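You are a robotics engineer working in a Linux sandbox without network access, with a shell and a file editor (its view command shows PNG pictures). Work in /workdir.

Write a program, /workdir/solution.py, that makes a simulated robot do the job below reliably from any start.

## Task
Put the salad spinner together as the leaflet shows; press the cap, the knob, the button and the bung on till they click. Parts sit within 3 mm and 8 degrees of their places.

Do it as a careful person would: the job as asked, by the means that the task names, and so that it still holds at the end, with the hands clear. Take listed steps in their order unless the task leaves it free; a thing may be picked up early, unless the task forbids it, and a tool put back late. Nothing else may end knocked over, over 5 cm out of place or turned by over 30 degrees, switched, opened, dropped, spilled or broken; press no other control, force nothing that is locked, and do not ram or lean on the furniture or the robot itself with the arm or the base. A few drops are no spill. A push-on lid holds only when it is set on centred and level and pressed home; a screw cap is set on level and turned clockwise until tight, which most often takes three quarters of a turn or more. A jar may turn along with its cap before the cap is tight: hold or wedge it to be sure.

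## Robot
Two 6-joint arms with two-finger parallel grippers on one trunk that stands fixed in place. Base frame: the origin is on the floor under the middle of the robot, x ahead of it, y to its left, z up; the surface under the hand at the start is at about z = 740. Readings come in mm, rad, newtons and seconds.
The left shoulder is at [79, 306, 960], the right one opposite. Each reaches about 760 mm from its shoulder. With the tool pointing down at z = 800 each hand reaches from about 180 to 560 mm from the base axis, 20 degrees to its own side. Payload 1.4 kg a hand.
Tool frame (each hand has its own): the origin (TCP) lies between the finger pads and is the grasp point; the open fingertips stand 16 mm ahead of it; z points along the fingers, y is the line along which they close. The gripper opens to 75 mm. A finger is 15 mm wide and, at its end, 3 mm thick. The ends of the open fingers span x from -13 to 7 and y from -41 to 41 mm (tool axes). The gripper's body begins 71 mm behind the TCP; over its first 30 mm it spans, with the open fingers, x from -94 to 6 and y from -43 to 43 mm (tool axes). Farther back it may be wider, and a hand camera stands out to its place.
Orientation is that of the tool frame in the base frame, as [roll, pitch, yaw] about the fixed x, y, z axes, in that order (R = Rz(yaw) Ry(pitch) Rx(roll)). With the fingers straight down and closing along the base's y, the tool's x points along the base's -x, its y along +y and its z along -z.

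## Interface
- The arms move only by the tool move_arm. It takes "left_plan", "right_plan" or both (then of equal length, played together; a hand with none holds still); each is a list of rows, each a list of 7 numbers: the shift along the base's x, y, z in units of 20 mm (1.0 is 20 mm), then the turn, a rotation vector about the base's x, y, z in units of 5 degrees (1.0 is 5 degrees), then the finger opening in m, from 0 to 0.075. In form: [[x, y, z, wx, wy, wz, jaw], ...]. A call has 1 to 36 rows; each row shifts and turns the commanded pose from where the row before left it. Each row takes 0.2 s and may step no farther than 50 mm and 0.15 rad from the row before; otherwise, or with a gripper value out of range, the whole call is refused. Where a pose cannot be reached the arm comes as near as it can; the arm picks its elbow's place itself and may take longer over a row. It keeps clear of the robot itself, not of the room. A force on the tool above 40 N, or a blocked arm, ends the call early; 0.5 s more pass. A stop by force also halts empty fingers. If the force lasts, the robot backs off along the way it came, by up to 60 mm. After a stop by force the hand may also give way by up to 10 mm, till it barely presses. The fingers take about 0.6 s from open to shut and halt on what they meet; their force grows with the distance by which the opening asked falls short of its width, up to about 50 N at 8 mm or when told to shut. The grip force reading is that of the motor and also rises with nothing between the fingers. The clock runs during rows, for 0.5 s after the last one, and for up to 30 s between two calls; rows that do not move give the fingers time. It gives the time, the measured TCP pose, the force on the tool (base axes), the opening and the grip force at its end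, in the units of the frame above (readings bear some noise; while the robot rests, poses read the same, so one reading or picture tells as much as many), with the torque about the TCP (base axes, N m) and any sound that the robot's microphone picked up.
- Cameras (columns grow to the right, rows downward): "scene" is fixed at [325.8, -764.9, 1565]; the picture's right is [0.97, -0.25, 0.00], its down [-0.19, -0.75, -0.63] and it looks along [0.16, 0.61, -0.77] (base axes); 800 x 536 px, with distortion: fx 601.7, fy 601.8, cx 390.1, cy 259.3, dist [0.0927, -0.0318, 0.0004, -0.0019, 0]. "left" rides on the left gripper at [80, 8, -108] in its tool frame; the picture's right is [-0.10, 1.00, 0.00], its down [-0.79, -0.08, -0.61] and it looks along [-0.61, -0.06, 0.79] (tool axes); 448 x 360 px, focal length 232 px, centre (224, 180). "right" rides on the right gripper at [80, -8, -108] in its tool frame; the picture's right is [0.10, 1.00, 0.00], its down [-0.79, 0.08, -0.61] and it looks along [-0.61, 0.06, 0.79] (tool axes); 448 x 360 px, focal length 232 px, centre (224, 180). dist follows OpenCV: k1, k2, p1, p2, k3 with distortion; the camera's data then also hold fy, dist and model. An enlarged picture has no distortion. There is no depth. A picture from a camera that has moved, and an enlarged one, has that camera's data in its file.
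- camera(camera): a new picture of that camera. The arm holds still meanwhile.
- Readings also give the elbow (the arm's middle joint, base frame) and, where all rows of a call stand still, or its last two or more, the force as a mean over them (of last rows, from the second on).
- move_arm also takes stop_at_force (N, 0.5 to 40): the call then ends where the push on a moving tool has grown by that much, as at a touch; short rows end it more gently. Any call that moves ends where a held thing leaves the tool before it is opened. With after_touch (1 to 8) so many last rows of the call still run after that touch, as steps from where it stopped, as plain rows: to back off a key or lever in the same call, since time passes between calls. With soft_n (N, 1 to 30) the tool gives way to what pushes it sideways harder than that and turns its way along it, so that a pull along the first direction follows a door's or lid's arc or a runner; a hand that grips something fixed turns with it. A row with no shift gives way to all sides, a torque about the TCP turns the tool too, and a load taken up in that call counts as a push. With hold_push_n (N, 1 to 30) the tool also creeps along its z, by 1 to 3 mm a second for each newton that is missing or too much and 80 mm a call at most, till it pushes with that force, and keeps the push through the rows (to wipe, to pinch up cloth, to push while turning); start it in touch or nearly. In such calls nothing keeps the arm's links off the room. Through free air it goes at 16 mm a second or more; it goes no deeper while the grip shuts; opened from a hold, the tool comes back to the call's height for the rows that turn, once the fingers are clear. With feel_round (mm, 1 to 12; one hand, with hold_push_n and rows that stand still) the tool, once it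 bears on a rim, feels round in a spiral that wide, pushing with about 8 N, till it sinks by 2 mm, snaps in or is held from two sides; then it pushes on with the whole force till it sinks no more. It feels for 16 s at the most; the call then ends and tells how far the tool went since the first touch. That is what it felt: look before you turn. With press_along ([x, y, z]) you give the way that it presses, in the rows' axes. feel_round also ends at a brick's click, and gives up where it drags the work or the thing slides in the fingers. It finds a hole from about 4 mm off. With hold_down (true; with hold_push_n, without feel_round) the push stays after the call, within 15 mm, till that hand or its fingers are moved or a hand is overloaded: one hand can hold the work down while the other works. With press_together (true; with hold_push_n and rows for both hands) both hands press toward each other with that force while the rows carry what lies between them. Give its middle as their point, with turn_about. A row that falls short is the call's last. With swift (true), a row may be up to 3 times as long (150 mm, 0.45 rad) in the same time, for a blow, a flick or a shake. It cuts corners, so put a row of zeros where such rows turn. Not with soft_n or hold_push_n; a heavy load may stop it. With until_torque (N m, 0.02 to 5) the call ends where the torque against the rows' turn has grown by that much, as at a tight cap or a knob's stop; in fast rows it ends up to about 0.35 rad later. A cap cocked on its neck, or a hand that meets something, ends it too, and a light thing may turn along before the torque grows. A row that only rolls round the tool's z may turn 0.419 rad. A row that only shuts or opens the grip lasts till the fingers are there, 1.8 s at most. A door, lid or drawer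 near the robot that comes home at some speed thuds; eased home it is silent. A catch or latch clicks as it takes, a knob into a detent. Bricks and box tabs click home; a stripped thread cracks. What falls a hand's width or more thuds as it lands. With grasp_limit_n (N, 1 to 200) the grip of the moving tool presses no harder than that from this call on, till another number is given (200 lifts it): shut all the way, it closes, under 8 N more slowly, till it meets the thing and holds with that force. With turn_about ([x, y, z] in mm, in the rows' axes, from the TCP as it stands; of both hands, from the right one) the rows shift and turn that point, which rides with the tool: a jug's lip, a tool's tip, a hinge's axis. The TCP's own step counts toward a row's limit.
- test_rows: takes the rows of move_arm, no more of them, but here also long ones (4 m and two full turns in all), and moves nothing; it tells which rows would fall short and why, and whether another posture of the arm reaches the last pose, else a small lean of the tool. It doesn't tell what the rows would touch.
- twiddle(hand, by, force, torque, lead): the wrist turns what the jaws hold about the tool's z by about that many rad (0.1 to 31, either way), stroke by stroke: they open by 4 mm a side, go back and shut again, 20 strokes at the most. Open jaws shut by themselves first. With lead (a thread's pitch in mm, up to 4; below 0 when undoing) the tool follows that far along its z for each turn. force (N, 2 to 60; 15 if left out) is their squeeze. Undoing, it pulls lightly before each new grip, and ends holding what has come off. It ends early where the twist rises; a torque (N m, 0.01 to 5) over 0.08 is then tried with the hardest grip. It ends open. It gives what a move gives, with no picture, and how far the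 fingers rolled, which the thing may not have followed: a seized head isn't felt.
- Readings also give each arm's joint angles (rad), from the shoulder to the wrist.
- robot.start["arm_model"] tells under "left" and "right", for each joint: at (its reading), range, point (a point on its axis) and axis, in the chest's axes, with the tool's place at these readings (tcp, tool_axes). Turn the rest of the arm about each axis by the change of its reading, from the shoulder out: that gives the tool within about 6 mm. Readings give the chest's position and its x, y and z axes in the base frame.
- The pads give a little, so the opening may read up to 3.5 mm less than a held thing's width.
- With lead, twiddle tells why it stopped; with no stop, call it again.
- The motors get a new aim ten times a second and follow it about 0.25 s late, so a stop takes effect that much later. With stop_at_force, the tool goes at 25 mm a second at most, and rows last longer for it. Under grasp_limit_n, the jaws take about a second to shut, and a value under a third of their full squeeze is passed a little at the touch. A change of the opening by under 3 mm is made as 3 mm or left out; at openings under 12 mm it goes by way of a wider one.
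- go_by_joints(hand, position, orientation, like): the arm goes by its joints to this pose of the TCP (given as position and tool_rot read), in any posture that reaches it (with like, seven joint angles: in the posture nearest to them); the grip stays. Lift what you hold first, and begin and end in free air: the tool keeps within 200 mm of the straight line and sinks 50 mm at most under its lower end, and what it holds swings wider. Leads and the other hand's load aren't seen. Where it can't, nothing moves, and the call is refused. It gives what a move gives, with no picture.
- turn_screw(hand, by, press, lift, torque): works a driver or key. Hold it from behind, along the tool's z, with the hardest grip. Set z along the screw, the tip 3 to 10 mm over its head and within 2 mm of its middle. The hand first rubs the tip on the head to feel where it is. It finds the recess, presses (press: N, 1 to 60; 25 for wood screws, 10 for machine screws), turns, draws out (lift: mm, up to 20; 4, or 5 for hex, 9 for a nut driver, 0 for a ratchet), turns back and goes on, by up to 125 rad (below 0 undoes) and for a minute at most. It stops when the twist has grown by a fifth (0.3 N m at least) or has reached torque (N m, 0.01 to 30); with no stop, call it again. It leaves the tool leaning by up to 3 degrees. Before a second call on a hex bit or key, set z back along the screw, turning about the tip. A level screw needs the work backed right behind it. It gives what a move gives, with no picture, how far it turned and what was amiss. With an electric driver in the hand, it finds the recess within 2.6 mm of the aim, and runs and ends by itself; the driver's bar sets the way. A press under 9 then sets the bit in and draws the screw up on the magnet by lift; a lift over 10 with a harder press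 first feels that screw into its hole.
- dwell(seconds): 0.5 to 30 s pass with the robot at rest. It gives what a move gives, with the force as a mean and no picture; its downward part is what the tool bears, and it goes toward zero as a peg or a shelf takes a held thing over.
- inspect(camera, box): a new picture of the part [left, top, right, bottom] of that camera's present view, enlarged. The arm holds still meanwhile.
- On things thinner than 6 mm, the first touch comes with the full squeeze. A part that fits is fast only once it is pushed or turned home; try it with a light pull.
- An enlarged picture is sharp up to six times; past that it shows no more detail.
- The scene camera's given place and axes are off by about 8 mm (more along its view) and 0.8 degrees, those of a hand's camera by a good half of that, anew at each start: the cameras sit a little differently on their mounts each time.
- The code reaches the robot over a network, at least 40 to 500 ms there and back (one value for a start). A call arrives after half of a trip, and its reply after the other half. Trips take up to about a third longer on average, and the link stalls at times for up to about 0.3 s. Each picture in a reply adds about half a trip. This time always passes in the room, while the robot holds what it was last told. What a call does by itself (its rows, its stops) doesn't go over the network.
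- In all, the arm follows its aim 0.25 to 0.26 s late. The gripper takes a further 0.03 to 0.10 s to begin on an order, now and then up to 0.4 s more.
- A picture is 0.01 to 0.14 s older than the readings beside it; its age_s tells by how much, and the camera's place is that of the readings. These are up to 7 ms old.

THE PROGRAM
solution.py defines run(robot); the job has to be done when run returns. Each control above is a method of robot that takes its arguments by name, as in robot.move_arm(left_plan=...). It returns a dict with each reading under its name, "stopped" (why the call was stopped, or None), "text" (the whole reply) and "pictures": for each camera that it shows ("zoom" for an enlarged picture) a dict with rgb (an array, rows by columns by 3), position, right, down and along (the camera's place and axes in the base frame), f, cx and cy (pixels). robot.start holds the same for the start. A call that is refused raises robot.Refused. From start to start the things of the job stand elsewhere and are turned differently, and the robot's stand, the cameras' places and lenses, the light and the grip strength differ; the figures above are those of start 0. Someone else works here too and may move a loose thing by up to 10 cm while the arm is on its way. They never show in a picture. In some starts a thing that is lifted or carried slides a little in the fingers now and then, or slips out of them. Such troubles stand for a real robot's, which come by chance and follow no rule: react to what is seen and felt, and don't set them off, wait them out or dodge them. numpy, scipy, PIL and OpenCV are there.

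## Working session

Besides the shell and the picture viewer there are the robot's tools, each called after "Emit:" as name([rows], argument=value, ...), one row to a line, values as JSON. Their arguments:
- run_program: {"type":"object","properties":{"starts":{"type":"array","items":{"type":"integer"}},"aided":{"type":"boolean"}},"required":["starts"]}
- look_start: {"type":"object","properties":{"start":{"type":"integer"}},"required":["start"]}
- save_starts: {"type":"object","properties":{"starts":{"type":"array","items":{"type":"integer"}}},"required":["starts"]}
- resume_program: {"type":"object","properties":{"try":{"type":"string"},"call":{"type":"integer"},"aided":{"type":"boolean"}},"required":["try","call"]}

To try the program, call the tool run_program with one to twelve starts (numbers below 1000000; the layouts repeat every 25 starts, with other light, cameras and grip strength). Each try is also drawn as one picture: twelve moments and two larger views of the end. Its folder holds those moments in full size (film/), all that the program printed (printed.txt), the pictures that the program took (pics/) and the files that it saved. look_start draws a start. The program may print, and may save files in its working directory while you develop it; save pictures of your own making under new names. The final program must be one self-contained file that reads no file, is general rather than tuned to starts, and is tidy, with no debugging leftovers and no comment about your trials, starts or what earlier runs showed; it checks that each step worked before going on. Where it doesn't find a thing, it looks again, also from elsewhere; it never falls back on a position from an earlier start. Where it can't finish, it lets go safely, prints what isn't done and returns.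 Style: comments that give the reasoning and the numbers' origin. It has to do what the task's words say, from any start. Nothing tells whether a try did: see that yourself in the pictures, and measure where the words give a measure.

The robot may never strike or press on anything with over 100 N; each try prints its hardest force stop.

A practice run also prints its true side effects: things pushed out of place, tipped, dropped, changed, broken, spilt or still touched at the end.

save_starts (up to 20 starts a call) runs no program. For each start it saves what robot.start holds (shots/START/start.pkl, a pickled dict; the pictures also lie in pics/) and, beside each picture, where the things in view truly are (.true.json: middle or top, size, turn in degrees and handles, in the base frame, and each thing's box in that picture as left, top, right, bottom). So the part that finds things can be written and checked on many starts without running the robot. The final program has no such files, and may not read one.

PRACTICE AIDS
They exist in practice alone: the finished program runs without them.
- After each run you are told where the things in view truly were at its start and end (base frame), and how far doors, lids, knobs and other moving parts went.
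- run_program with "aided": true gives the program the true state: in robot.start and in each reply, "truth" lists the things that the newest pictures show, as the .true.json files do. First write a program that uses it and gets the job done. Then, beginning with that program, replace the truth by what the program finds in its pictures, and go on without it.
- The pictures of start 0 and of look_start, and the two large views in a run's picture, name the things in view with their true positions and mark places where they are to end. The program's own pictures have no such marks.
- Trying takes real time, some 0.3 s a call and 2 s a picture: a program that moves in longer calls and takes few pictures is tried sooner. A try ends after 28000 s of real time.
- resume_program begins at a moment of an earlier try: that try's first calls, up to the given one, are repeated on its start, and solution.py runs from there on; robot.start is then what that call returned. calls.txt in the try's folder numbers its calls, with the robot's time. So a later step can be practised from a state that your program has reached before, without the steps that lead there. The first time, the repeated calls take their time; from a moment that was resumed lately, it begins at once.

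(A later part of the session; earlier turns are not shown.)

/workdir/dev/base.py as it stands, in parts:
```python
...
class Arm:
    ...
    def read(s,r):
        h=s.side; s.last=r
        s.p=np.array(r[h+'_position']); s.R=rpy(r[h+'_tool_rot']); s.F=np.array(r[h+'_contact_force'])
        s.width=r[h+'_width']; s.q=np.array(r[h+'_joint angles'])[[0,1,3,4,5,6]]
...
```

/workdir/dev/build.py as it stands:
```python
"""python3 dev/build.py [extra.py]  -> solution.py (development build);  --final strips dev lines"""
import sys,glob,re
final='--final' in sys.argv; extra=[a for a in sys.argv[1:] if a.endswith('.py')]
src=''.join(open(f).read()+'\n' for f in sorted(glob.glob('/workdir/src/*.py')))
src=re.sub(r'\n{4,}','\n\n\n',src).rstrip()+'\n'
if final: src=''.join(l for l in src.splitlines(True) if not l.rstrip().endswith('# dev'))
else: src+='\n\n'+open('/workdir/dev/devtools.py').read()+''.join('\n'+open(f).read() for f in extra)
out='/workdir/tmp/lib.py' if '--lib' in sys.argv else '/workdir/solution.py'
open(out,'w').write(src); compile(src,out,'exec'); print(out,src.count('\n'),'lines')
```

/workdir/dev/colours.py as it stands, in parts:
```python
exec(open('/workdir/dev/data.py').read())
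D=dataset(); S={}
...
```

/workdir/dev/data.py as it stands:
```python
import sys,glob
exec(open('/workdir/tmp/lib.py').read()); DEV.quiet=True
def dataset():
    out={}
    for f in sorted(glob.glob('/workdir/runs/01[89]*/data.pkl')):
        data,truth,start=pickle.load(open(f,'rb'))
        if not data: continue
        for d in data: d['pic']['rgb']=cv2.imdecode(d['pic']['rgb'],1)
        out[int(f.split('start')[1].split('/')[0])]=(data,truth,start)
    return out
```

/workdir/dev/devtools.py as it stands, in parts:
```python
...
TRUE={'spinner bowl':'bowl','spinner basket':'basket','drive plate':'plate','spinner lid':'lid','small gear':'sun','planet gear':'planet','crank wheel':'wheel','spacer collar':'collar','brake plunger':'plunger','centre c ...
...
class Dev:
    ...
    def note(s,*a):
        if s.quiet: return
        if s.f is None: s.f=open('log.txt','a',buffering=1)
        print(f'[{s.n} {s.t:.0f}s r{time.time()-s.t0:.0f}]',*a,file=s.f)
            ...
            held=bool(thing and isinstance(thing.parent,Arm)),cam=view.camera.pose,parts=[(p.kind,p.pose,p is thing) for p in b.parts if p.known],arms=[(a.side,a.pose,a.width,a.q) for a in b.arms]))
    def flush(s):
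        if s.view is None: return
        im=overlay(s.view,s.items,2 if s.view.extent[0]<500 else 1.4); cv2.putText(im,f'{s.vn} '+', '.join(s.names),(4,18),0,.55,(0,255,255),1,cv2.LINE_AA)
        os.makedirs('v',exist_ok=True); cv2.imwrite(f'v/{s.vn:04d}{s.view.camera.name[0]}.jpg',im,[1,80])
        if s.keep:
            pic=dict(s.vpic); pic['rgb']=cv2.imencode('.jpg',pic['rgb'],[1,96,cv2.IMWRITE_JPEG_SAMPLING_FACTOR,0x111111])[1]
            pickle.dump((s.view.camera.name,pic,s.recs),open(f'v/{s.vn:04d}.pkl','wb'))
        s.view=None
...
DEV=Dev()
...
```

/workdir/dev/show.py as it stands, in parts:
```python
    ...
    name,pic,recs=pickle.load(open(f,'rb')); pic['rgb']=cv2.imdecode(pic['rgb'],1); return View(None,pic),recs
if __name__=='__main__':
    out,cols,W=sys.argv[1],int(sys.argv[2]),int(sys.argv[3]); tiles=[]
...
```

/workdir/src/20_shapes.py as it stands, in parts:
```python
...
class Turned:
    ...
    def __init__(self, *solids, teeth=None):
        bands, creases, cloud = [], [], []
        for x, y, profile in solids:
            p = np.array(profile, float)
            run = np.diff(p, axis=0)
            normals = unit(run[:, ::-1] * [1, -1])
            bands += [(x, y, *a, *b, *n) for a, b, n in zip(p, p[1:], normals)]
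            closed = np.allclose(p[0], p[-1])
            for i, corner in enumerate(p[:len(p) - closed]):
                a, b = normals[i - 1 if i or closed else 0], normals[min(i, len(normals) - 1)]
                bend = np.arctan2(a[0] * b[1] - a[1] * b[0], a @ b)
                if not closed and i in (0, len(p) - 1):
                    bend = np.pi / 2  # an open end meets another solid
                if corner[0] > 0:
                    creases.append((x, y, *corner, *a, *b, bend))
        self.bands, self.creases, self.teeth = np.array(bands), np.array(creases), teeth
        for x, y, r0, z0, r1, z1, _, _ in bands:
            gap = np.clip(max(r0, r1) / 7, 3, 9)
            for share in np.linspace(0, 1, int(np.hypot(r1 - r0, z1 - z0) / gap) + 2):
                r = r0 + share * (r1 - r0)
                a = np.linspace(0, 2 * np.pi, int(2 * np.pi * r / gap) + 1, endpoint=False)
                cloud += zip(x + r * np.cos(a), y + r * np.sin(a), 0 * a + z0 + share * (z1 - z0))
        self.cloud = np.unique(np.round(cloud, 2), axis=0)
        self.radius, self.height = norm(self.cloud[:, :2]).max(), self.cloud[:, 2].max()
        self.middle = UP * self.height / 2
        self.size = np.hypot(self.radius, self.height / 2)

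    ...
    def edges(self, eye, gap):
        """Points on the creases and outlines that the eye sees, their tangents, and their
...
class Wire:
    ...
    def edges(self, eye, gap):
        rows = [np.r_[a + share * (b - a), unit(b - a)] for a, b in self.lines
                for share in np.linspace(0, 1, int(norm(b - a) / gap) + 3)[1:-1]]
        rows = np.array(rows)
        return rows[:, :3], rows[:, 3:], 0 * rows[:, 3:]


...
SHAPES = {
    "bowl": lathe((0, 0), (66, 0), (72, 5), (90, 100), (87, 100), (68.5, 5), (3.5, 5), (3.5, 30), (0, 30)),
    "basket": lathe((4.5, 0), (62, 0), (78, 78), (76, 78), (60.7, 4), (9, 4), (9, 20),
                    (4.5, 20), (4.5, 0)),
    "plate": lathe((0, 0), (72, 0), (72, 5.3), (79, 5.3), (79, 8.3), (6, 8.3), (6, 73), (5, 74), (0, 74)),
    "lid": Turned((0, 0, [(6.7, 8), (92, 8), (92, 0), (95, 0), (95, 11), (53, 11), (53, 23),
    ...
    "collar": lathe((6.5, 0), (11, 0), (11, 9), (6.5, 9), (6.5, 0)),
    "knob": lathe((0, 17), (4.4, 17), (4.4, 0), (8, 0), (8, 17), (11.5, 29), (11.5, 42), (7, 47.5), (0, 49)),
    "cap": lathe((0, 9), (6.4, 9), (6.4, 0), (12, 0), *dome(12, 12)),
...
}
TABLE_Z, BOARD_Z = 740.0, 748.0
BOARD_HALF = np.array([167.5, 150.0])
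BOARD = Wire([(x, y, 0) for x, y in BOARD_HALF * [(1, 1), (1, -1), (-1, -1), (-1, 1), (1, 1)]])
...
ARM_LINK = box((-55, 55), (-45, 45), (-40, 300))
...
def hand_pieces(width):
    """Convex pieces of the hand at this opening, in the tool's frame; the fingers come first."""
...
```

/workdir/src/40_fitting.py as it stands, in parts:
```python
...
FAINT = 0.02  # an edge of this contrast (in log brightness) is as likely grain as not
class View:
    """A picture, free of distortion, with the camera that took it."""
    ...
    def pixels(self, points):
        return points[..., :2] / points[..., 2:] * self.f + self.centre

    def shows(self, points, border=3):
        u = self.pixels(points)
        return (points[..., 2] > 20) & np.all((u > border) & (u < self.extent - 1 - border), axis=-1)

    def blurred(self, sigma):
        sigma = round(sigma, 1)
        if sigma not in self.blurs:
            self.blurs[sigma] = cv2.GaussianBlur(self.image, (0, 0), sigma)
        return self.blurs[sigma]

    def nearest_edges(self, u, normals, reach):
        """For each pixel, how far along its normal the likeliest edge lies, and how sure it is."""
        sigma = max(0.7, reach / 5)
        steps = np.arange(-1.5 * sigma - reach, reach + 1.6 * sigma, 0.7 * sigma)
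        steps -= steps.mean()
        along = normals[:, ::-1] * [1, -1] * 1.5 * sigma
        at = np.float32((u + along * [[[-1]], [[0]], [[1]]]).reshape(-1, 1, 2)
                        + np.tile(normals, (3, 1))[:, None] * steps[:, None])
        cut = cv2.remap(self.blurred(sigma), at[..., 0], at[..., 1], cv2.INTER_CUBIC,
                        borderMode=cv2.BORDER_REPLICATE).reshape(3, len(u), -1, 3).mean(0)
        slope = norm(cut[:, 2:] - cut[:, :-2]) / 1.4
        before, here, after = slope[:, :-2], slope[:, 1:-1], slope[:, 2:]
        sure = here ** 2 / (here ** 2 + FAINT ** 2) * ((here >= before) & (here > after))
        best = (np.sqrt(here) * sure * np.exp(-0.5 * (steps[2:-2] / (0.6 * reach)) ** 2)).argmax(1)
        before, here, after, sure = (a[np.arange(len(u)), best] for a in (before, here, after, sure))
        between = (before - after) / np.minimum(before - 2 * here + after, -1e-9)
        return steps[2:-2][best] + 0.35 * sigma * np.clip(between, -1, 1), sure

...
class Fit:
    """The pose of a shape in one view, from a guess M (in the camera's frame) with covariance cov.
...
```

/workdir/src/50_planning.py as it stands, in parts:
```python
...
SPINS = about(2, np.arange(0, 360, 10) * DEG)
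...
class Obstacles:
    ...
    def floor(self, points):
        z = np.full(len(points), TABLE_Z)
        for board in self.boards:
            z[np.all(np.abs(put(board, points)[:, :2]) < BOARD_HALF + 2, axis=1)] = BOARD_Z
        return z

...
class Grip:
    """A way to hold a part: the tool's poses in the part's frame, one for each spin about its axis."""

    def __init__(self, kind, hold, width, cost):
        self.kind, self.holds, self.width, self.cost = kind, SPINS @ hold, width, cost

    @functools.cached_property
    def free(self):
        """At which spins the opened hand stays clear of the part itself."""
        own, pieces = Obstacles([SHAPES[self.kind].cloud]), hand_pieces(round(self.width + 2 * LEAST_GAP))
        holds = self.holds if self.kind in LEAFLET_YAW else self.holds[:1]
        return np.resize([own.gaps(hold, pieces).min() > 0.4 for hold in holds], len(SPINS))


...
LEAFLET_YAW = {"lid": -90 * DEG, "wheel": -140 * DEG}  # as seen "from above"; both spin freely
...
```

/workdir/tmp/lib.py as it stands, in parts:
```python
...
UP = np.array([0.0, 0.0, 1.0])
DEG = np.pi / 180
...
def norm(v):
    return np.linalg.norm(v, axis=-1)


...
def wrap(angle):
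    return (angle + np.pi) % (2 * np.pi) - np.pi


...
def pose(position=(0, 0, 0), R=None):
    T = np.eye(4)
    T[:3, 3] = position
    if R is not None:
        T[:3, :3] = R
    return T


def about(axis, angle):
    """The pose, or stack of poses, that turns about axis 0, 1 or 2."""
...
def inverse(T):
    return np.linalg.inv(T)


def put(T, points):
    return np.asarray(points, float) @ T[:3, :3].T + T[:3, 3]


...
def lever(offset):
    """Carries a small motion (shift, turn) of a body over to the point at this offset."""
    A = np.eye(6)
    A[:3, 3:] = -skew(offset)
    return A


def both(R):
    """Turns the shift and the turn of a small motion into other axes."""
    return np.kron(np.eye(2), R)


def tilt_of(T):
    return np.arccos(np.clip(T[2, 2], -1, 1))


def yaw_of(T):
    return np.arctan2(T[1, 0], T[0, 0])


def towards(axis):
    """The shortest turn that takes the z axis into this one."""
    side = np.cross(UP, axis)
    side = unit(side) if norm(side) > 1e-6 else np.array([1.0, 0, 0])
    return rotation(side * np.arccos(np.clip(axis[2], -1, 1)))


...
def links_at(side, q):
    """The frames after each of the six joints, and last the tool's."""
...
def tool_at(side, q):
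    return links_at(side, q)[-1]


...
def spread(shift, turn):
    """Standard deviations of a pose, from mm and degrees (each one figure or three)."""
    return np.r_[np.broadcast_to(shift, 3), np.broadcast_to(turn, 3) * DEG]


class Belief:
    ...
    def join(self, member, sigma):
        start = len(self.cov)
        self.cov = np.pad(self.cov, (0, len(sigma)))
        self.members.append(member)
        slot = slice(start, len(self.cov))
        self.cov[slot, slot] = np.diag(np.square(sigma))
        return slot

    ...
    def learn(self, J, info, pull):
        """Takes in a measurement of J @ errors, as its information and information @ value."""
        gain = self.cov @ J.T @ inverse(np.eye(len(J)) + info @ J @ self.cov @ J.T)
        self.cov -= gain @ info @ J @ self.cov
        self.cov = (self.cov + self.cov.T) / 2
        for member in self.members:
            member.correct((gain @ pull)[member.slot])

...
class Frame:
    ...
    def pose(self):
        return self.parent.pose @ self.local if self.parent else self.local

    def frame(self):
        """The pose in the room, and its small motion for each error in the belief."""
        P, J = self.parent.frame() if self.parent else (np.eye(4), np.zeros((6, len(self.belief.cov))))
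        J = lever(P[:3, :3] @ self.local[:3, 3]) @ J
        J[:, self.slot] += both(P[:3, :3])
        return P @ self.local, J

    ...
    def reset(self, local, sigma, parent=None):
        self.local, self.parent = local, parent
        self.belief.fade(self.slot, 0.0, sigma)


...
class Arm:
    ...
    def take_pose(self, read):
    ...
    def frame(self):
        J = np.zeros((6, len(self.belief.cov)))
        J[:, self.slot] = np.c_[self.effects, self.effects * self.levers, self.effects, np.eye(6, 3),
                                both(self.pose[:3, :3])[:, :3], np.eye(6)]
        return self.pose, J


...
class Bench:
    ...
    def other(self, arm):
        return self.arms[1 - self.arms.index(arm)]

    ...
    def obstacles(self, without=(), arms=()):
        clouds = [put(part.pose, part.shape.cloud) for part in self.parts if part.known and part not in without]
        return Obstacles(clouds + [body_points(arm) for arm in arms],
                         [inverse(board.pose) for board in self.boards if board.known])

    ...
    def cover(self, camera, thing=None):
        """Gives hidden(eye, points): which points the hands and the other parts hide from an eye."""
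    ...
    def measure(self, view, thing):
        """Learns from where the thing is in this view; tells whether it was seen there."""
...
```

View /workdir/tmp/m.png

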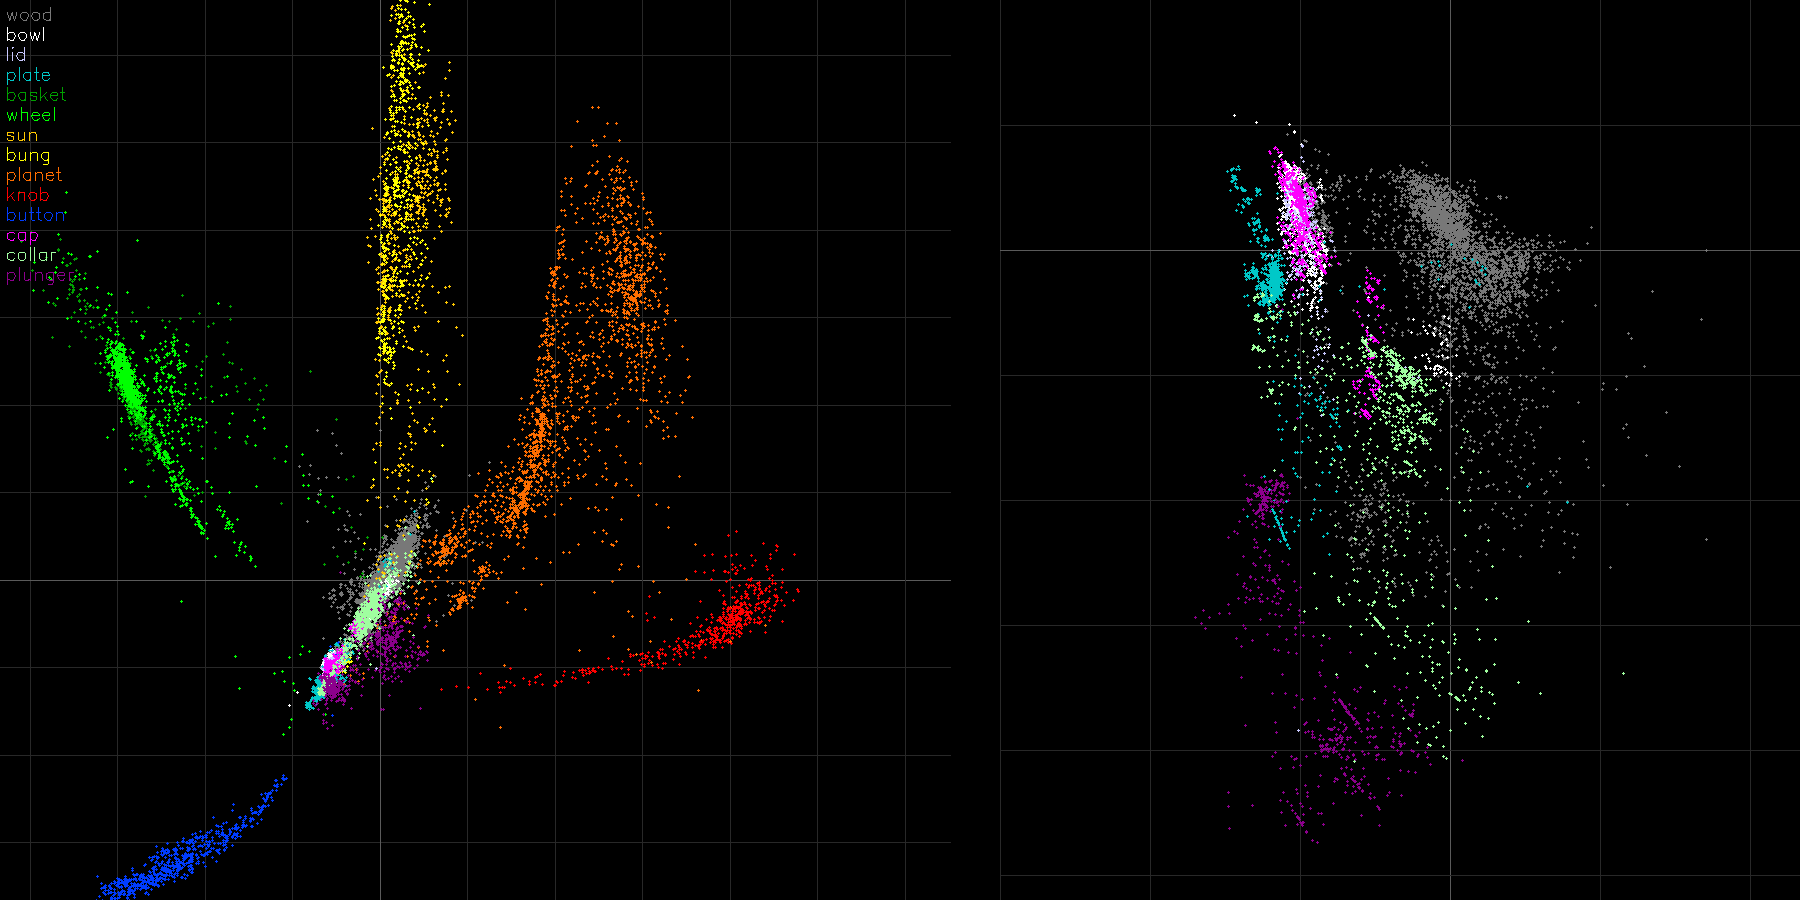

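```bash
cd /workdir; cat > src/70_finding.py <<'E'

# ======================================================================================
# Finding the boards and the parts: colour gives a clue, outline and edges give the pose
# ======================================================================================

COLOURS = {"bowl": "white", "lid": "white", "plate": "white", "basket": "green", "wheel": "green",
           "knob": "red", "button": "blue", "planet": "orange", "sun": "yellow", "bung": "yellow",
           "cap": "white", "collar": "grey", "plunger": "black"}
DULL = "white", "grey", "black"  # the hands and the other parts show these too
CELL = 2.0  # mm to a cell of the table's map
MAP = np.moveaxis(np.mgrid[200:800:CELL, -800:800:CELL, 0:1][..., 0], 0, -1)  # all that is in reach
SURE = 1.25  # of outline and edges together, each at most 1; other things score well below this


def ramp(x, low, high):
    return np.clip((x - low) / (high - low), 0, 1)


@functools.lru_cache(3)
def colours_in(view):
    """For each colour, how far each pixel has it. Tints are logarithms of ratios, which shade
    changes little, and are taken against the wood, which cancels the camera's cast."""
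    red, green, blue = np.log(cv2.GaussianBlur(view.rgb.astype(np.float32), (0, 0), 0.7) + 10).transpose(2, 0, 1)
    tints = np.dstack([red - green, green - blue, green])
    wood = np.all(np.abs(tints - (0.22, 0.46, 5)) < (0.14, 0.16, 1), axis=2)
    wood = np.median(tints[wood], axis=0) if wood.mean() > 0.05 else (0.22, 0.44, np.median(green))
    redder, yellower, lighter = (tints - np.float32(wood)).transpose(2, 0, 1)
    neutral = 1 - ramp(np.abs(redder - 0.55 * yellower), 0.12, 0.25)
    crimson = ramp(0.45 * redder - yellower, 0.17, 0.32)
    return {
        "green": ramp(-redder, 0.15, 0.35) * ramp(yellower, -0.25, -0.1),
        "yellow": ramp(yellower - 2 * redder, 0.12, 0.35) * ramp(redder, -0.15, -0.05),
        "orange": ramp(redder - 0.5 * np.clip(yellower, 0, 0.35), 0.08, 0.18) * (1 - crimson),
        "red": ramp(redder, 0.2, 0.4) * crimson,
        "blue": ramp(-yellower, 0.42, 0.6),
        "white": ramp(-yellower, 0.05, 0.18) * ramp(yellower, -0.55, -0.42) * ramp(lighter, -0.9, -0.5) * neutral,
        "grey": ramp(-yellower - 0.12 * lighter, 0.08, 0.2) * ramp(yellower, -0.55, -0.42) * neutral,
        "black": ramp(-lighter - 2 * yellower, 1.0, 1.5) * ramp(yellower, -0.55, -0.42),
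        "wood": ramp(yellower, -0.2, -0.12) * ramp(-yellower, -0.4, -0.25) * neutral,
        "board": lighter - 2 * redder,  # the boards are paler than the table
    }


def paint(canvas, pixels):
    cv2.fillConvexPoly(canvas, cv2.convexHull(np.int32(pixels * 16)), 1, cv2.LINE_8, 4)


def unexplained(bench, view, colour):
    """Which pixels are not accounted for by known things that may show this colour."""
    things = [(part.pose, part.shape.hulls) for part in bench.parts
              if part.known and (colour in DULL or COLOURS[part.kind] == colour)]
    if colour in DULL:
        for arm in bench.arms:
            own = view.camera is arm.camera
            things.append((arm.pose, [piece.corners for piece in hand_pieces(round(arm.width))[:5 if own else None]]))
            things += [(T, [ARM_LINK.corners]) for T in links_at(arm.side, arm.q)[1:3] if not own]
    covered, back = np.zeros(view.rgb.shape[:2], np.uint8), inverse(view.camera.pose)
    for T, hulls in things:
        for hull in hulls:
            points = put(back @ T, hull)
            if points[:, 2].min() > 5:
                u = view.pixels(points)
                paint(covered, (u[:, None] + 2.5 * view.f / points[:, 2:, None] * SPINS[::6, :2, 0]).reshape(-1, 2))
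    return np.float32(1 - covered)


def mapped(view, image, height):
    """The image laid out on the table's map, as if all in it were at this height."""
    back = inverse(view.camera.pose)
    K = np.array([[view.f, 0, view.centre[0]], [0, view.f, view.centre[1]], [0, 0, 1]])
    H = np.c_[CELL * back[:3, 1], CELL * back[:3, 0], put(back, MAP[0, 0] + UP * height)]
    ahead = put(back, MAP + UP * height)[..., 2] > 20
    return cv2.warpPerspective(image, K @ H, MAP.shape[1::-1], flags=cv2.INTER_LINEAR | cv2.WARP_INVERSE_MAP) * ahead


def clues(bench, view, kind):
    """The points where a patch of the part's colour and size stands out, the likeliest first."""
    shape, colour = SHAPES[kind], COLOURS[kind]
    height, cells = BOARD_Z + shape.height / 2, shape.size / CELL
    free = unexplained(bench, view, colour)
    patch, wood, valid = (mapped(view, image * free, height)
                          for image in (colours_in(view)[colour], colours_in(view)["wood"], 1))
    inner, outer, woody, around = (cv2.GaussianBlur(image, (0, 0), share * cells) for image, share in
                                   ((patch, 0.45), (patch, 1.2), (wood, 1.2), (valid, 1.2)))
    # The leaflet's drawings and the cloths have the colours too, but no wood around them.
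    score = (inner - outer / (around + 0.1)) * ramp(woody / (around + 0.01), 0.25, 0.55)
    peaks = (score > 0.13) & (score == cv2.dilate(score, np.ones((int(2 * cells) | 1,) * 2, np.uint8)))
    return (MAP[peaks] + UP * height)[np.argsort(-score[peaks])]


def attitudes(kind):
    """The ways a part may be turned: a large one stands upright, a small one may lie any way."""
    if SHAPES[kind].radius > 20:
        return SPINS[:None if kind in LEAFLET_YAW else 1, :3, :3]
    n = np.arange(150) + 0.5  # evenly over the sphere, some 16 degrees apart
    z, turn = 1 - n / 75, n * np.pi * (3 - np.sqrt(5))
    axes = np.c_[np.sqrt(1 - z * z) * np.cos(turn), np.sqrt(1 - z * z) * np.sin(turn), z]
    return np.array([towards(axis) for axis in [UP, *axes[axes[:, 2] > (-0.1 if kind in REVERSIBLE else -2)]]])


class Sighting:
    """The likeliest pose of a part of this kind near a clue, and its score."""

    def __init__(self, bench, view, kind, point):
        self.view, self.kind, self.shape, self.score, self.pose = view, kind, SHAPES[kind], 0.0, None
        self.eye, self.back = view.camera.pose, inverse(view.camera.pose)
        centre = put(self.back, point)
        if not view.shows(centre):
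            return
        # The outlines are compared on a small canvas, with 20 pixels to the part's size.
        self.scale, self.origin = 20 / self.shape.size * centre[2] / view.f, view.pixels(centre)
        free, colour = unexplained(bench, view, COLOURS[kind]), colours_in(view)[COLOURS[kind]]
        warp = np.c_[np.eye(2) * self.scale, 56 - self.origin * self.scale]
        self.free, self.colour = (cv2.warpAffine(cv2.GaussianBlur(image, (0, 0), 0.4 / self.scale), warp, (113, 113))
                                  for image in (free, free * colour))
        floor, hidden = bench.obstacles(bench.parts).floor, bench.cover(view.camera)
        guesses = []
        for R in attitudes(kind):
            T = self.resting(R, self.origin, floor)
            overlap, shift = self.overlap(T, 20)
            guesses.append((overlap, len(guesses), self.resting(R, self.origin + shift / self.scale, floor)))
        if self.shape.radius > 20:
            tried = [T for _, _, T in guesses]
            if kind in LEAFLET_YAW:  # only the edges tell the yaw
                T = Fit(view, self.shape, self.back @ tried[0], self.doubt(3), lambda points: np.zeros(len(points), bool))
                tried = sorted((self.eye @ T.pose @ spin for spin in SPINS), key=self.edge_strength)[-3:]
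        else:
            tried = [guesses[0][2]]
            for overlap, _, T in sorted(guesses, reverse=True):
                if overlap > max(0.4, max(guesses)[0] - 0.2) and len(tried) < 8 and all(
                        T[:3, 2] @ other[:3, 2] < np.cos(24 * DEG) for other in tried[1:]):
                    tried.append(T)
        if max(guesses)[0] < 0.4:
            return
        for T in tried:
            level = tilt_of(T) < 2 * DEG and self.shape.radius < 20
            fit = Fit(view, self.shape, self.back @ T, self.doubt(0.7 if level else 10 if self.shape.radius < 20 else 3),
                      lambda points: hidden(self.eye[:3, 3], put(self.eye, points)), starts=1)
            T = self.eye @ fit.pose
            # Most parts stand upright, so that reading wins a near tie.
            score = fit.match * (fit.count >= 14) + self.overlap(T, 1)[0] + 0.05 * level + 0.03 * T[2, 2]
            DEV.hyp(kind, T, fit, score)  # dev
            if score > self.score:
                self.score, self.pose = score, T

    def doubt(self, tilt):
        """The covariance of a guess, in the camera's axes."""
        return (A := both(self.back[:3, :3]) @ lever(-self.shape.middle)) @ np.diag(
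            spread((0.2 * self.shape.size,) * 2 + (5,), (tilt, tilt, max(tilt, 5))) ** 2) @ A.T

    def resting(self, R, pixel, floor):
        """The pose in this attitude whose middle lies behind the pixel, resting on the table or a board."""
        ray = self.eye[:3, :3] @ np.r_[(pixel - self.view.centre) / self.view.f, 1]
        low, z = ((self.shape.cloud - self.shape.middle) @ R[2]).min(), BOARD_Z
        for _ in range(2):
            middle = self.eye[:3, 3] + ray * (z - low - self.eye[2, 3]) / ray[2]
            z = TABLE_Z if self.kind == "bowl" else floor(middle[None])[0]
        return pose(middle - R @ self.shape.middle, R)

    def overlap(self, T, slack):
        """How well the outline at T covers the colour and no more, at its best shift."""
        inside = np.zeros((113 - 2 * slack,) * 2, np.uint8)
        for hull in self.shape.hulls:
            paint(inside, (self.view.pixels(put(self.back @ T, hull)) - self.origin) * self.scale + 56 - slack)
        rim = cv2.dilate(inside, cv2.getStructuringElement(cv2.MORPH_ELLIPSE, (13, 13))) - inside
        covered, seen, spilt = (cv2.matchTemplate(image, np.float32(mask), cv2.TM_CCORR) for image, mask in
                                ((self.colour, inside), (self.free, inside), (self.colour, rim)))
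        share = covered / (np.maximum(seen, 0.7 * inside.sum()) + spilt + 1)
        _, best, _, at = cv2.minMaxLoc(share)
        return best, np.array(at) - slack

    def edge_strength(self, T):
        points = put(self.back @ T, self.shape.edges(inverse(T)[:3] @ self.eye[:, 3], 3)[0])
        u = np.int32(self.view.pixels(points[self.view.shows(points)]) + 0.5)
        return self.view.contrast[u[:, 1], u[:, 0]].sum() / len(points)


def settle(bench, part):
    """Learns from the part's lying on the table or a board: how high it is, and if it stands level."""
    T, J = part.frame()
    points = put(T, part.shape.cloud)
    foot = points[points[:, 2] < points[:, 2].min() + 4]
    floors = bench.obstacles(bench.parts).floor((foot[::3, None] + 3 * SPINS[::9, :3, 0]).reshape(-1, 3))
    if part.kind == "bowl":
        floors[:] = TABLE_Z
    flat = np.ptp(floors) == 0
    # A large part that overhangs a board's edge a little is still level.
    level = tilt_of(T) < 10 * DEG and flat or part.shape.radius > 20 and tilt_of(T) < 3.5 * DEG and floors.mean() > 745
    miss = np.r_[0, 0, floors.max() - T[2, 3], np.cross(T[:3, 2], UP)]
    info = np.array([0, 0, 1 / 0.3 ** 2, 1 / (0.15 * DEG) ** 2, 1 / (0.15 * DEG) ** 2, 0])
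    if not level:
        J = lever(points[points[:, 2].argmin()] - T[:3, 3]) @ J
        miss[2], info[2:] = floors.mean() - points[:, 2].min(), (1 if flat else 1 / 4 ** 2, 0, 0, 0)
    bench.belief.learn(J, np.diag(info), info * miss)


def spot(bench, view, parts):
    """Looks for these parts in a view, and takes an enlarged picture of each clue."""
    for kind in COLOURS:
        if not any(part.kind == kind and not part.known for part in parts):
            continue
        for point in clues(bench, view, kind)[:6]:
            small = SHAPES[kind].radius < 20
            # Parts of one colour are told apart by their shapes.
            rivals = {part.kind: part for part in parts if not part.known and (part.shape.radius < 20) == small
                      and (COLOURS[part.kind] == COLOURS[kind] or {COLOURS[part.kind], COLOURS[kind]} <= set(DULL))}
            if kind not in rivals:
                break
            close = bench.shoot(view.camera, point, SHAPES[kind].size + 25)
            best = max((Sighting(bench, close, rival, point) for rival in rivals), key=lambda sighting: sighting.score)
            DEV.sighted(bench, close, kind, point, best)  # dev
            if best.score > SURE:
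                part = rivals[best.kind]
                part.reset(best.pose, spread(15, 6))
                part.known = bench.measure(close, part)
                if part.known and (part.kind == "bowl" or bench.boards[0].known):
                    settle(bench, part)


def find_boards(bench, view):
    """One board lies to either side of the bowl; each is paler than the table along its four edges."""
    free = unexplained(bench, view, "white") * colours_in(view)["wood"]
    shade = cv2.GaussianBlur(mapped(view, colours_in(view)["board"], BOARD_Z), (0, 0), 1.2)
    valid = cv2.erode(mapped(view, free, BOARD_Z), np.ones((3, 3)))
    slopes = [np.tanh(cv2.Sobel(shade, -1, i, 1 - i) / 0.25) * valid for i in (0, 1)]
    offsets = MAP - bench.part("bowl").pose[:3, 3]
    for board, side in zip(bench.boards, (1, -1)):
        options = []
        for turn in about(2, np.arange(-8, 9, 1.5) * DEG):
            shape = np.zeros((241, 241), np.uint8)
            paint(shape, put(turn, np.array(BOARD.lines)[:, 0])[:, 1::-1] / CELL + 120)
            score = sum(cv2.filter2D(slope, -1, cv2.Sobel(np.float32(shape), -1, i, 1 - i) / 8, borderType=0)
                        for i, slope in enumerate(slopes))
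            score[(side * offsets[..., 1] < BOARD_HALF[1]) | (norm(offsets[..., :2]) > 480)] = 0
            options.append((score.max(), len(options), pose(MAP.reshape(-1, 3)[score.argmax()] + UP * BOARD_Z) @ turn))
        DEV.note("board", max(options)[0] * CELL / (4 * BOARD_HALF.sum()), max(options)[2][:3, 3])  # dev
        board.reset(max(options)[2], spread((4, 4, 0.1), (0.05, 0.05, 1)))
        board.known = True
        bench.measure(view, board)
E
python3 - <<'E'
p='/workdir/src/20_shapes.py'; s=open(p).read()
s=s.replace('''        self.cloud = np.unique''','''        # The outward-facing bands' hulls together make the silhouette.
        ring = about(2, np.arange(0, 360, 15) * DEG)[:, :3, 0]
        self.hulls = [np.r_[r0 * ring + (x, y, z0), r1 * ring + (x, y, z1)]
                      for x, y, r0, z0, r1, z1, outward, _ in bands if outward > 0.05]
        self.cloud = np.unique''')
s=s.replace('''(11.5, 29), (11.5, 42), (7, 47.5), (0, 49))''','''(11.5, 31), (11.5, 43), (7, 48), (0, 48))''')
s=s.replace("TABLE_Z, BOARD_Z =",'REVERSIBLE = "collar", "plunger"  # the same either way up\nTABLE_Z, BOARD_Z =')
open(p,'w').write(s)
p='/workdir/src/40_fitting.py'; s=open(p).read()
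s=s.replace('''    def nearest_edges(''','''    @functools.cached_property
    def contrast(self):
        slope = np.hypot(*(norm(cv2.Sobel(self.blurred(1.5), -1, i, 1 - i)) / 8 for i in (0, 1)))
        return slope / (slope + FAINT)

    def nearest_edges(''')
open(p,'w').write(s)
p='/workdir/src/50_planning.py'; s=open(p).read()
s=s.replace('''        z = np.full(len(points), TABLE_Z)
        for board''','''        z = np.full(len(points), TABLE_Z if self.boards else BOARD_Z)
        for board''')
open(p,'w').write(s)
p='/workdir/dev/devtools.py'; s=open(p).read()
s=s.replace('''    def flush(s):''','''    def hyp(s,kind,T,fit,score):
        if getattr(s,'verbose',0): print('    hyp',kind,T[:3,3],T[:3,2],f'm{fit.match:.2f} n{fit.count} sc{score:.2f}')
    def sighted(s,b,view,kind,point,best):
        s.note('clue',view.camera.name,kind,point,'->',best.kind,round(best.score,2),*([] if best.pose is None else [best.pose[:3,3],f'tilt {tilt_of(best.pose)/DEG:.0f}']))
        s.sight=getattr(s,'sight',[])+[(view,kind,point,best)]; s.sight=s.sight[-40 if s.quiet else -1:]
        if best.score<=SURE and not s.quiet:
            os.makedirs('v',exist_ok=True); cv2.imwrite(f'v/{s.n:04d}x.jpg',view.rgb[...,::-1],[1,85])
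    def flush(s):''')
open(p,'w').write(s)
E
cat > dev/findtest.py <<'E'
exec(open('/workdir/dev/data.py').read())
class Mock(Bench):
    def __init__(s,data,start):
        super().__init__(type('R',(),{'start':start})); s.data=data; s.shots=0
        for a,(side,T,w,q) in zip(s.arms,data[0]['arms']): a.take_pose(tool_at(side,q))
    def shoot(s,camera,point=None,radius=None):
        s.shots+=1; best=s.data[0]
        if point is not None:
            for d in s.data:
                if d['cam']=='scene' and d['pic']['f']>best['pic']['f']:
                    v=View(camera,d['pic']); P=put(inverse(camera.pose),point)
                    if v.shows(P,.62*radius*v.f/P[2]): best=d
        return View(camera,best['pic'])
def report(b,truth):
    out=[]
    for p in b.parts+b.boards:
        ts=[t for t in truth if TRUE[t['name']]==p.kind]
        if not p.known: out.append(f'{p.kind}:MISSING'); continue
        if not ts: continue
        t=min(ts,key=lambda t:norm(p.middle-t['centre'])); e=p.middle-t['centre']-(UP*4 if p.kind=='board' else 0)
        et=tilt_of(p.pose)/DEG-t['tilt']; ey=wrap(yaw_of(p.pose)-(t['yaw']+(90 if p.kind=='board' else 0))*DEG)/DEG if p.kind in('lid','wheel','board') else 0
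        if norm(e)>4.5 or abs(et)>5 or abs(ey)>4: out.append(f"{p.kind}:e{e.round()} tilt{tilt_of(p.pose)/DEG:.0f}/{t['tilt']} yaw{ey:.0f}")
    return out
if __name__=='__main__':
  D=dataset(); DEV.verbose='-v' in sys.argv; ks=[int(a) for a in sys.argv[1:] if a.isdigit()] or D
  for k in ks:
    data,truth,start=D[k]; b=Mock(data,start); t0=time.time(); DEV.sight=[]
    v=b.shoot(b.scene); big=[p for p in b.parts if p.shape.radius>20]
    spot(b,v,big); t1=time.time()
    if b.part('bowl').known:
        find_boards(b,v)
        for p in big:
            if p.known and p.kind!='bowl': settle(b,p)
    t2=time.time(); spot(b,v,b.parts)
    print(k,f'{t1-t0:.1f} {t2-t1:.1f} {time.time()-t2:.1f}s',b.shots,'shots',*report(b,truth))
    print('    ',' '.join(f"{kind[:4]}{'' if best.kind==kind else '>'+best.kind[:4]}{best.score:.2f}" for _,kind,_,best in DEV.sight))
E
python3 dev/build.py --lib; python3 dev/findtest.py
```

```text
/workdir/tmp/lib.py 1790 lines
50 2.8 0.7 11.3s 17 shots bowl:e[-16.   8.  -0.] tilt0/0 yaw0 basket:e[-15.   8.   0.] tilt0/0 yaw0 plate:e[-16.   9.   0.] tilt0/0 yaw0 lid:e[-18.   8.   1.] tilt0/0 yaw-0 sun:e[-19.   8.   5.] tilt1/0 yaw0 planet:e[-17.   8.   1.] tilt0/0 yaw0 planet:e[-17.   7.   1.] tilt0/0 yaw0 planet:e[-18.   8.   1.] tilt1/0 yaw0 wheel:e[-19.   8.   1.] tilt0/0 yaw-1 collar:e[-18.   8.   0.] tilt0/0 yaw0 knob:e[-17.   8.   2.] tilt100/98 yaw0 cap:e[-18.   8.   1.] tilt0/0 yaw0 plunger:e[-454. -621.    2.] tilt31/0 yaw0 button:e[-15.   9.   0.] tilt0/0 yaw0 bung:e[-15.   9.   1.] tilt0/0 yaw0 board:e[-15.   8.  -0.] tilt0/0 yaw-0 board:e[-18.   8.  -0.] tilt0/0 yaw-0
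     bowl>lid1.72 bowl1.53 plat1.84 bask1.77 whee1.78 knob1.48 butt1.82 plan1.76 plan1.75 plan1.75 sun>bung1.85 sun1.62 cap1.80 coll1.71 plun1.08 plun1.31
53 3.0 0.8 12.5s 21 shots bowl:e[ 6. 11. -0.] tilt0/0 yaw0 basket:e[-0. 13.  0.] tilt0/0 yaw0 plate:e[1. 9. 0.] tilt0/0 yaw0 lid:e[11. 12.  1.] tilt0/0 yaw1 sun:e[ 9. 14.  1.] tilt0/0 yaw0 planet:e[ 8. 12.  1.] tilt0/0 yaw0 planet:e[ 7. 10.  3.] tilt1/0 yaw0 planet:e[7. 8. 1.] tilt23/23 yaw0 wheel:e[12.  8.  1.] tilt0/0 yaw5 collar:e[ 8. 11.  0.] tilt0/0 yaw0 knob:e[ 3. 12. -0.] tilt86/83 yaw0 cap:e[9. 8. 1.] tilt0/0 yaw0 plunger:MISSING button:e[-2. 11. -1.] tilt0/0 yaw0 bung:e[-2. 10. -1.] tilt6/5 yaw0 board:e[ 0. 11. -0.] tilt0/0 yaw1 board:e[10. 11. -0.] tilt0/0 yaw1
     bowl>lid1.73 bowl1.75 plat1.86 bask1.86 whee1.80 knob1.35 butt1.79 plan1.72 plan1.78 plan1.78 sun>bung1.77 sun1.64 cap1.79 coll1.73 plun0.60 plun1.13 plun0.00 plun0.91 plun0.88 plun1.10
63 3.1 0.7 11.9s 20 shots bowl:e[-8. -9.  0.] tilt0/0 yaw0 basket:e[-11.  -8.   0.] tilt0/0 yaw0 plate:e[-11.  -9.   0.] tilt0/0 yaw0 lid:e[-7. -9.  1.] tilt0/0 yaw0 sun:e[-11.  -6.   7.] tilt1/0 yaw0 planet:e[ -8. -10.   1.] tilt0/0 yaw0 planet:e[-8. -9.  1.] tilt0/0 yaw0 planet:e[-11. -14.  -4.] tilt17/27 yaw0 wheel:e[ -7. -10.   1.] tilt0/0 yaw1 collar:e[ -8. -10.   1.] tilt0/0 yaw0 knob:e[-13.  -7.   7.] tilt62/83 yaw0 cap:e[ -8. -10.   1.] tilt0/0 yaw0 plunger:e[-393.  517.   -2.] tilt71/0 yaw0 button:e[-12.  -8.  -3.] tilt0/0 yaw0 bung:e[-12.  -8.   1.] tilt49/49 yaw0 board:e[-12.  -7.  -0.] tilt0/0 yaw1 board:e[-8. -9. -0.] tilt0/0 yaw0
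     bowl>lid1.74 bowl>plat1.83 bowl1.78 bask1.86 whee1.78 knob1.46 butt1.79 plan1.44 plan1.80 plan1.80 sun>bung1.64 sun1.66 cap1.78 coll1.71 plun0.00 plun0.00 plun0.92 plun1.04 plun1.33
73 3.2 0.8 16.3s 22 shots bowl:e[ 2. 12. -0.] tilt0/0 yaw0 basket:e[ 2. 12.  0.] tilt0/0 yaw0 plate:e[ 1. 12.  0.] tilt0/0 yaw0 lid:e[ 1. 11.  1.] tilt0/0 yaw-0 sun:e[ 0. 11.  2.] tilt91/90 yaw0 planet:e[ 1. 11.  3.] tilt0/0 yaw0 planet:e[ 1. 11.  1.] tilt0/0 yaw0 planet:e[ 2. 11.  1.] tilt0/0 yaw0 wheel:e[ 1. 11.  1.] tilt0/0 yaw1 collar:e[ 1. 10. -1.] tilt0/0 yaw0 knob:e[-1.  9. 11.] tilt85/83 yaw0 cap:e[2. 9. 1.] tilt0/0 yaw0 plunger:MISSING button:e[ 2. 14. -2.] tilt0/0 yaw0 bung:e[ 1. 12.  0.] tilt0/0 yaw0 board:e[ 2. 12. -0.] tilt0/0 yaw-0 board:e[   1. -545.   -0.] tilt0/0 yaw-0
     bowl>lid1.71 bowl1.53 plat1.82 bask1.87 whee1.79 knob1.49 butt1.86 plan1.78 plan1.70 plan1.66 sun>bung1.83 sun1.59 cap1.11 cap1.88 coll1.74 plun1.11 plun1.08 plun1.09 plun0.57 plun0.55 plun0.67
52 3.0 0.8 13.3s 21 shots bowl:e[-12.   1.   0.] tilt0/0 yaw0 basket:e[-17.   3.   1.] tilt0/0 yaw0 plate:e[-15.  -0.   0.] tilt0/0 yaw0 lid:e[-9.  2.  1.] tilt0/0 yaw1 sun:e[-14.   5.   9.] tilt1/0 yaw0 planet:e[-11.   2.   1.] tilt0/0 yaw0 planet:e[-11.   1.   1.] tilt0/0 yaw0 planet:e[-11.  -0.   4.] tilt1/0 yaw0 wheel:e[-9. -1.  1.] tilt0/0 yaw2 collar:e[-10.  -0.   1.] tilt0/0 yaw0 knob:e[-15.   3.   3.] tilt86/83 yaw0 cap:e[-10.  -1.   1.] tilt0/0 yaw0 plunger:MISSING button:e[-18.  -2.   1.] tilt61/27 yaw0 bung:e[-17.  -0.   1.] tilt0/0 yaw0 board:e[-16.   1.  -0.] tilt0/0 yaw1 board:e[-10.   1.  -0.] tilt0/0 yaw1
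     bowl>lid1.73 bowl1.77 plat1.83 bask1.88 whee1.80 knob1.37 butt1.59 plan1.72 plan1.78 plan1.80 sun>bung1.84 sun1.63 cap>coll1.71 cap1.78 plun0.90 plun0.00 plun0.93 plun0.52 plun0.51 plun0.95
57 3.3 0.8 13.7s 21 shots bowl:e[-14.  -1.   0.] tilt0/0 yaw0 basket:e[-12.  -1.   0.] tilt0/0 yaw0 plate:e[-14.   0.   0.] tilt0/0 yaw0 lid:e[-18.  -2.   1.] tilt0/0 yaw-0 sun:e[-19.  -1.   8.] tilt1/0 yaw0 planet:e[-17.  -2.   1.] tilt0/0 yaw0 planet:e[-17.  -1.   3.] tilt1/0 yaw0 planet:e[-17.   0.   4.] tilt1/0 yaw0 wheel:e[-18.  -0.   1.] tilt0/0 yaw-1 collar:e[-17.  -1.   1.] tilt0/0 yaw0 knob:e[-18.  -2.   6.] tilt63/83 yaw0 cap:e[-19.  -0.  -0.] tilt24/23 yaw0 plunger:MISSING button:e[-12.   1.   0.] tilt26/26 yaw0 bung:e[-12.   1.   0.] tilt0/0 yaw0 board:e[-13.  -0.  -0.] tilt0/0 yaw-1 board:e[-18.  -1.  -0.] tilt0/0 yaw-0
     bowl>lid1.72 bowl1.76 plat1.87 bask1.85 whee1.79 knob1.44 butt1.88 plan1.69 plan1.76 plan1.77 sun>bung1.86 sun1.61 cap1.88 coll1.70 plun0.48 plun0.95 plun1.03 plun0.91 plun1.01 plun0.91
60 2.9 0.6 11.4s 21 shots bowl:e[ 7.  4. -0.] tilt0/0 yaw0 basket:e[0. 8. 0.] tilt0/0 yaw0 lid:e[13.  6.  1.] tilt0/0 yaw1 sun:e[ 9. 10.  2.] tilt89/90 yaw0 planet:e[10.  6. -1.] tilt0/0 yaw0 planet:e[ 9.  4. -0.] tilt0/0 yaw0 planet:e[9. 2. 1.] tilt0/0 yaw0 wheel:e[13.  1.  1.] tilt0/0 yaw0 collar:e[11.  3.  0.] tilt0/0 yaw0 knob:e[3. 7. 2.] tilt77/83 yaw0 cap:e[10.  3.  1.] tilt0/0 yaw0 plunger:MISSING button:e[-1.  5.  1.] tilt11/0 yaw0 board:e[ 1.  5. -0.] tilt0/0 yaw1 board:e[12.  5. -0.] tilt0/0 yaw1
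     bowl>lid1.75 bowl1.76 plat1.89 bask1.89 whee1.82 knob1.47 butt1.88 plan1.66 plan1.65 plan1.66 sun>bung1.91 sun1.54 cap1.78 coll1.74 plun0.00 plun0.00 plun0.00 plun0.98 plun0.69 plun0.66
62 3.7 0.8 16.9s 24 shots bowl:e[ 0. 21. -0.] tilt0/0 yaw0 basket:e[-3. 23.  0.] tilt0/0 yaw0 plate:e[-2. 20. -1.] tilt0/0 yaw0 lid:e[ 1. 24.  0.] tilt0/0 yaw0 sun:e[ 0. 24.  1.] tilt0/0 yaw0 planet:MISSING planet:e[ 0. 22.  0.] tilt0/0 yaw0 planet:e[ 1. 19. -2.] tilt1/0 yaw0 wheel:e[ 2. 22.  1.] tilt0/0 yaw-1 collar:e[ 1. 22.  0.] tilt0/0 yaw0 knob:e[-8. 30. 12.] tilt45/83 yaw0 cap:e[ 1. 22.  0.] tilt0/0 yaw0 plunger:e[298. 775. -10.] tilt106/0 yaw0 button:MISSING bung:MISSING board:e[152.  22.   0.] tilt0/0 yaw-0 board:e[ 1. 23. -0.] tilt0/0 yaw0
     bowl>lid1.68 bowl1.40 plat1.66 bask1.83 whee1.81 knob1.43 butt0.81 plan1.60 plan1.61 plan1.17 plan0.00 plan0.00 sun1.73 bung0.94 bung1.02 bung1.20 bung0.95 bung1.00 bung1.17 cap1.76 coll>plun1.22 coll>plun1.26 coll1.92
67 3.4 0.8 12.8s 19 shots bowl:e[-11.  -3.  -0.] tilt0/0 yaw0 basket:e[-8. -3.  0.] tilt0/0 yaw0 plate:e[-10.  -2.   0.] tilt0/0 yaw0 lid:e[-15.  -4.   1.] tilt0/0 yaw-1 sun:e[-14.  -4.   1.] tilt0/0 yaw0 planet:e[-14.  -3.   1.] tilt32/33 yaw0 planet:e[-15.  -1.   1.] tilt19/20 yaw0 planet:e[-13.  -2.   1.] tilt26/26 yaw0 wheel:e[-16.  -2.   1.] tilt0/0 yaw-1 collar:e[-14.  -2.   1.] tilt0/0 yaw0 knob:e[-12.  -4.   0.] tilt85/83 yaw0 cap:e[-14.  -2.   3.] tilt13/0 yaw0 plunger:e[-11.  -3.   0.] tilt0/0 yaw0 button:e[-8. -1.  1.] tilt0/0 yaw0 bung:e[-9. -1.  0.] tilt0/0 yaw0 board:e[-9. -3. -0.] tilt0/0 yaw-0 board:e[  -7. -570.   -0.] tilt0/0 yaw-2
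     bowl>lid1.73 bowl1.80 plat1.78 bask1.87 whee1.79 knob1.64 butt1.80 plan1.77 plan1.66 plan1.75 sun>bung1.88 sun1.58 cap1.83 coll1.68 plun1.01 plun1.24 plun1.21 plun1.92
74 3.5 1.1 25.1s 36 shots basket:e[ 6. -7. -0.] tilt0/0 yaw0 plate:MISSING lid:e[-1. -5.  1.] tilt0/0 yaw-1 sun:e[-1. -8.  1.] tilt0/0 yaw0 planet:e[ 1. -5.  1.] tilt0/0 yaw0 collar:MISSING knob:e[ 1. -9.  1.] tilt82/83 yaw0 plunger:e[-282. -191.   -0.] tilt60/0 yaw0 button:MISSING bung:MISSING board:e[ 22. -10.   0.] tilt0/0 yaw-2
     bowl>lid1.67 bowl1.25 plat0.77 plat0.92 plat0.59 plat0.00 bask1.68 whee1.82 plat0.79 plat0.90 plat0.57 plat0.54 knob1.62 butt0.81 butt1.24 butt0.94 plan1.81 plan1.67 plan1.83 sun1.72 bung0.83 bung0.99 bung1.08 bung1.14 cap1.56 coll>plun1.06 coll1.02 coll>plun1.11 coll>plun1.11 coll0.99 coll1.04 plun1.15 plun1.05 plun1.10 plun1.29
```

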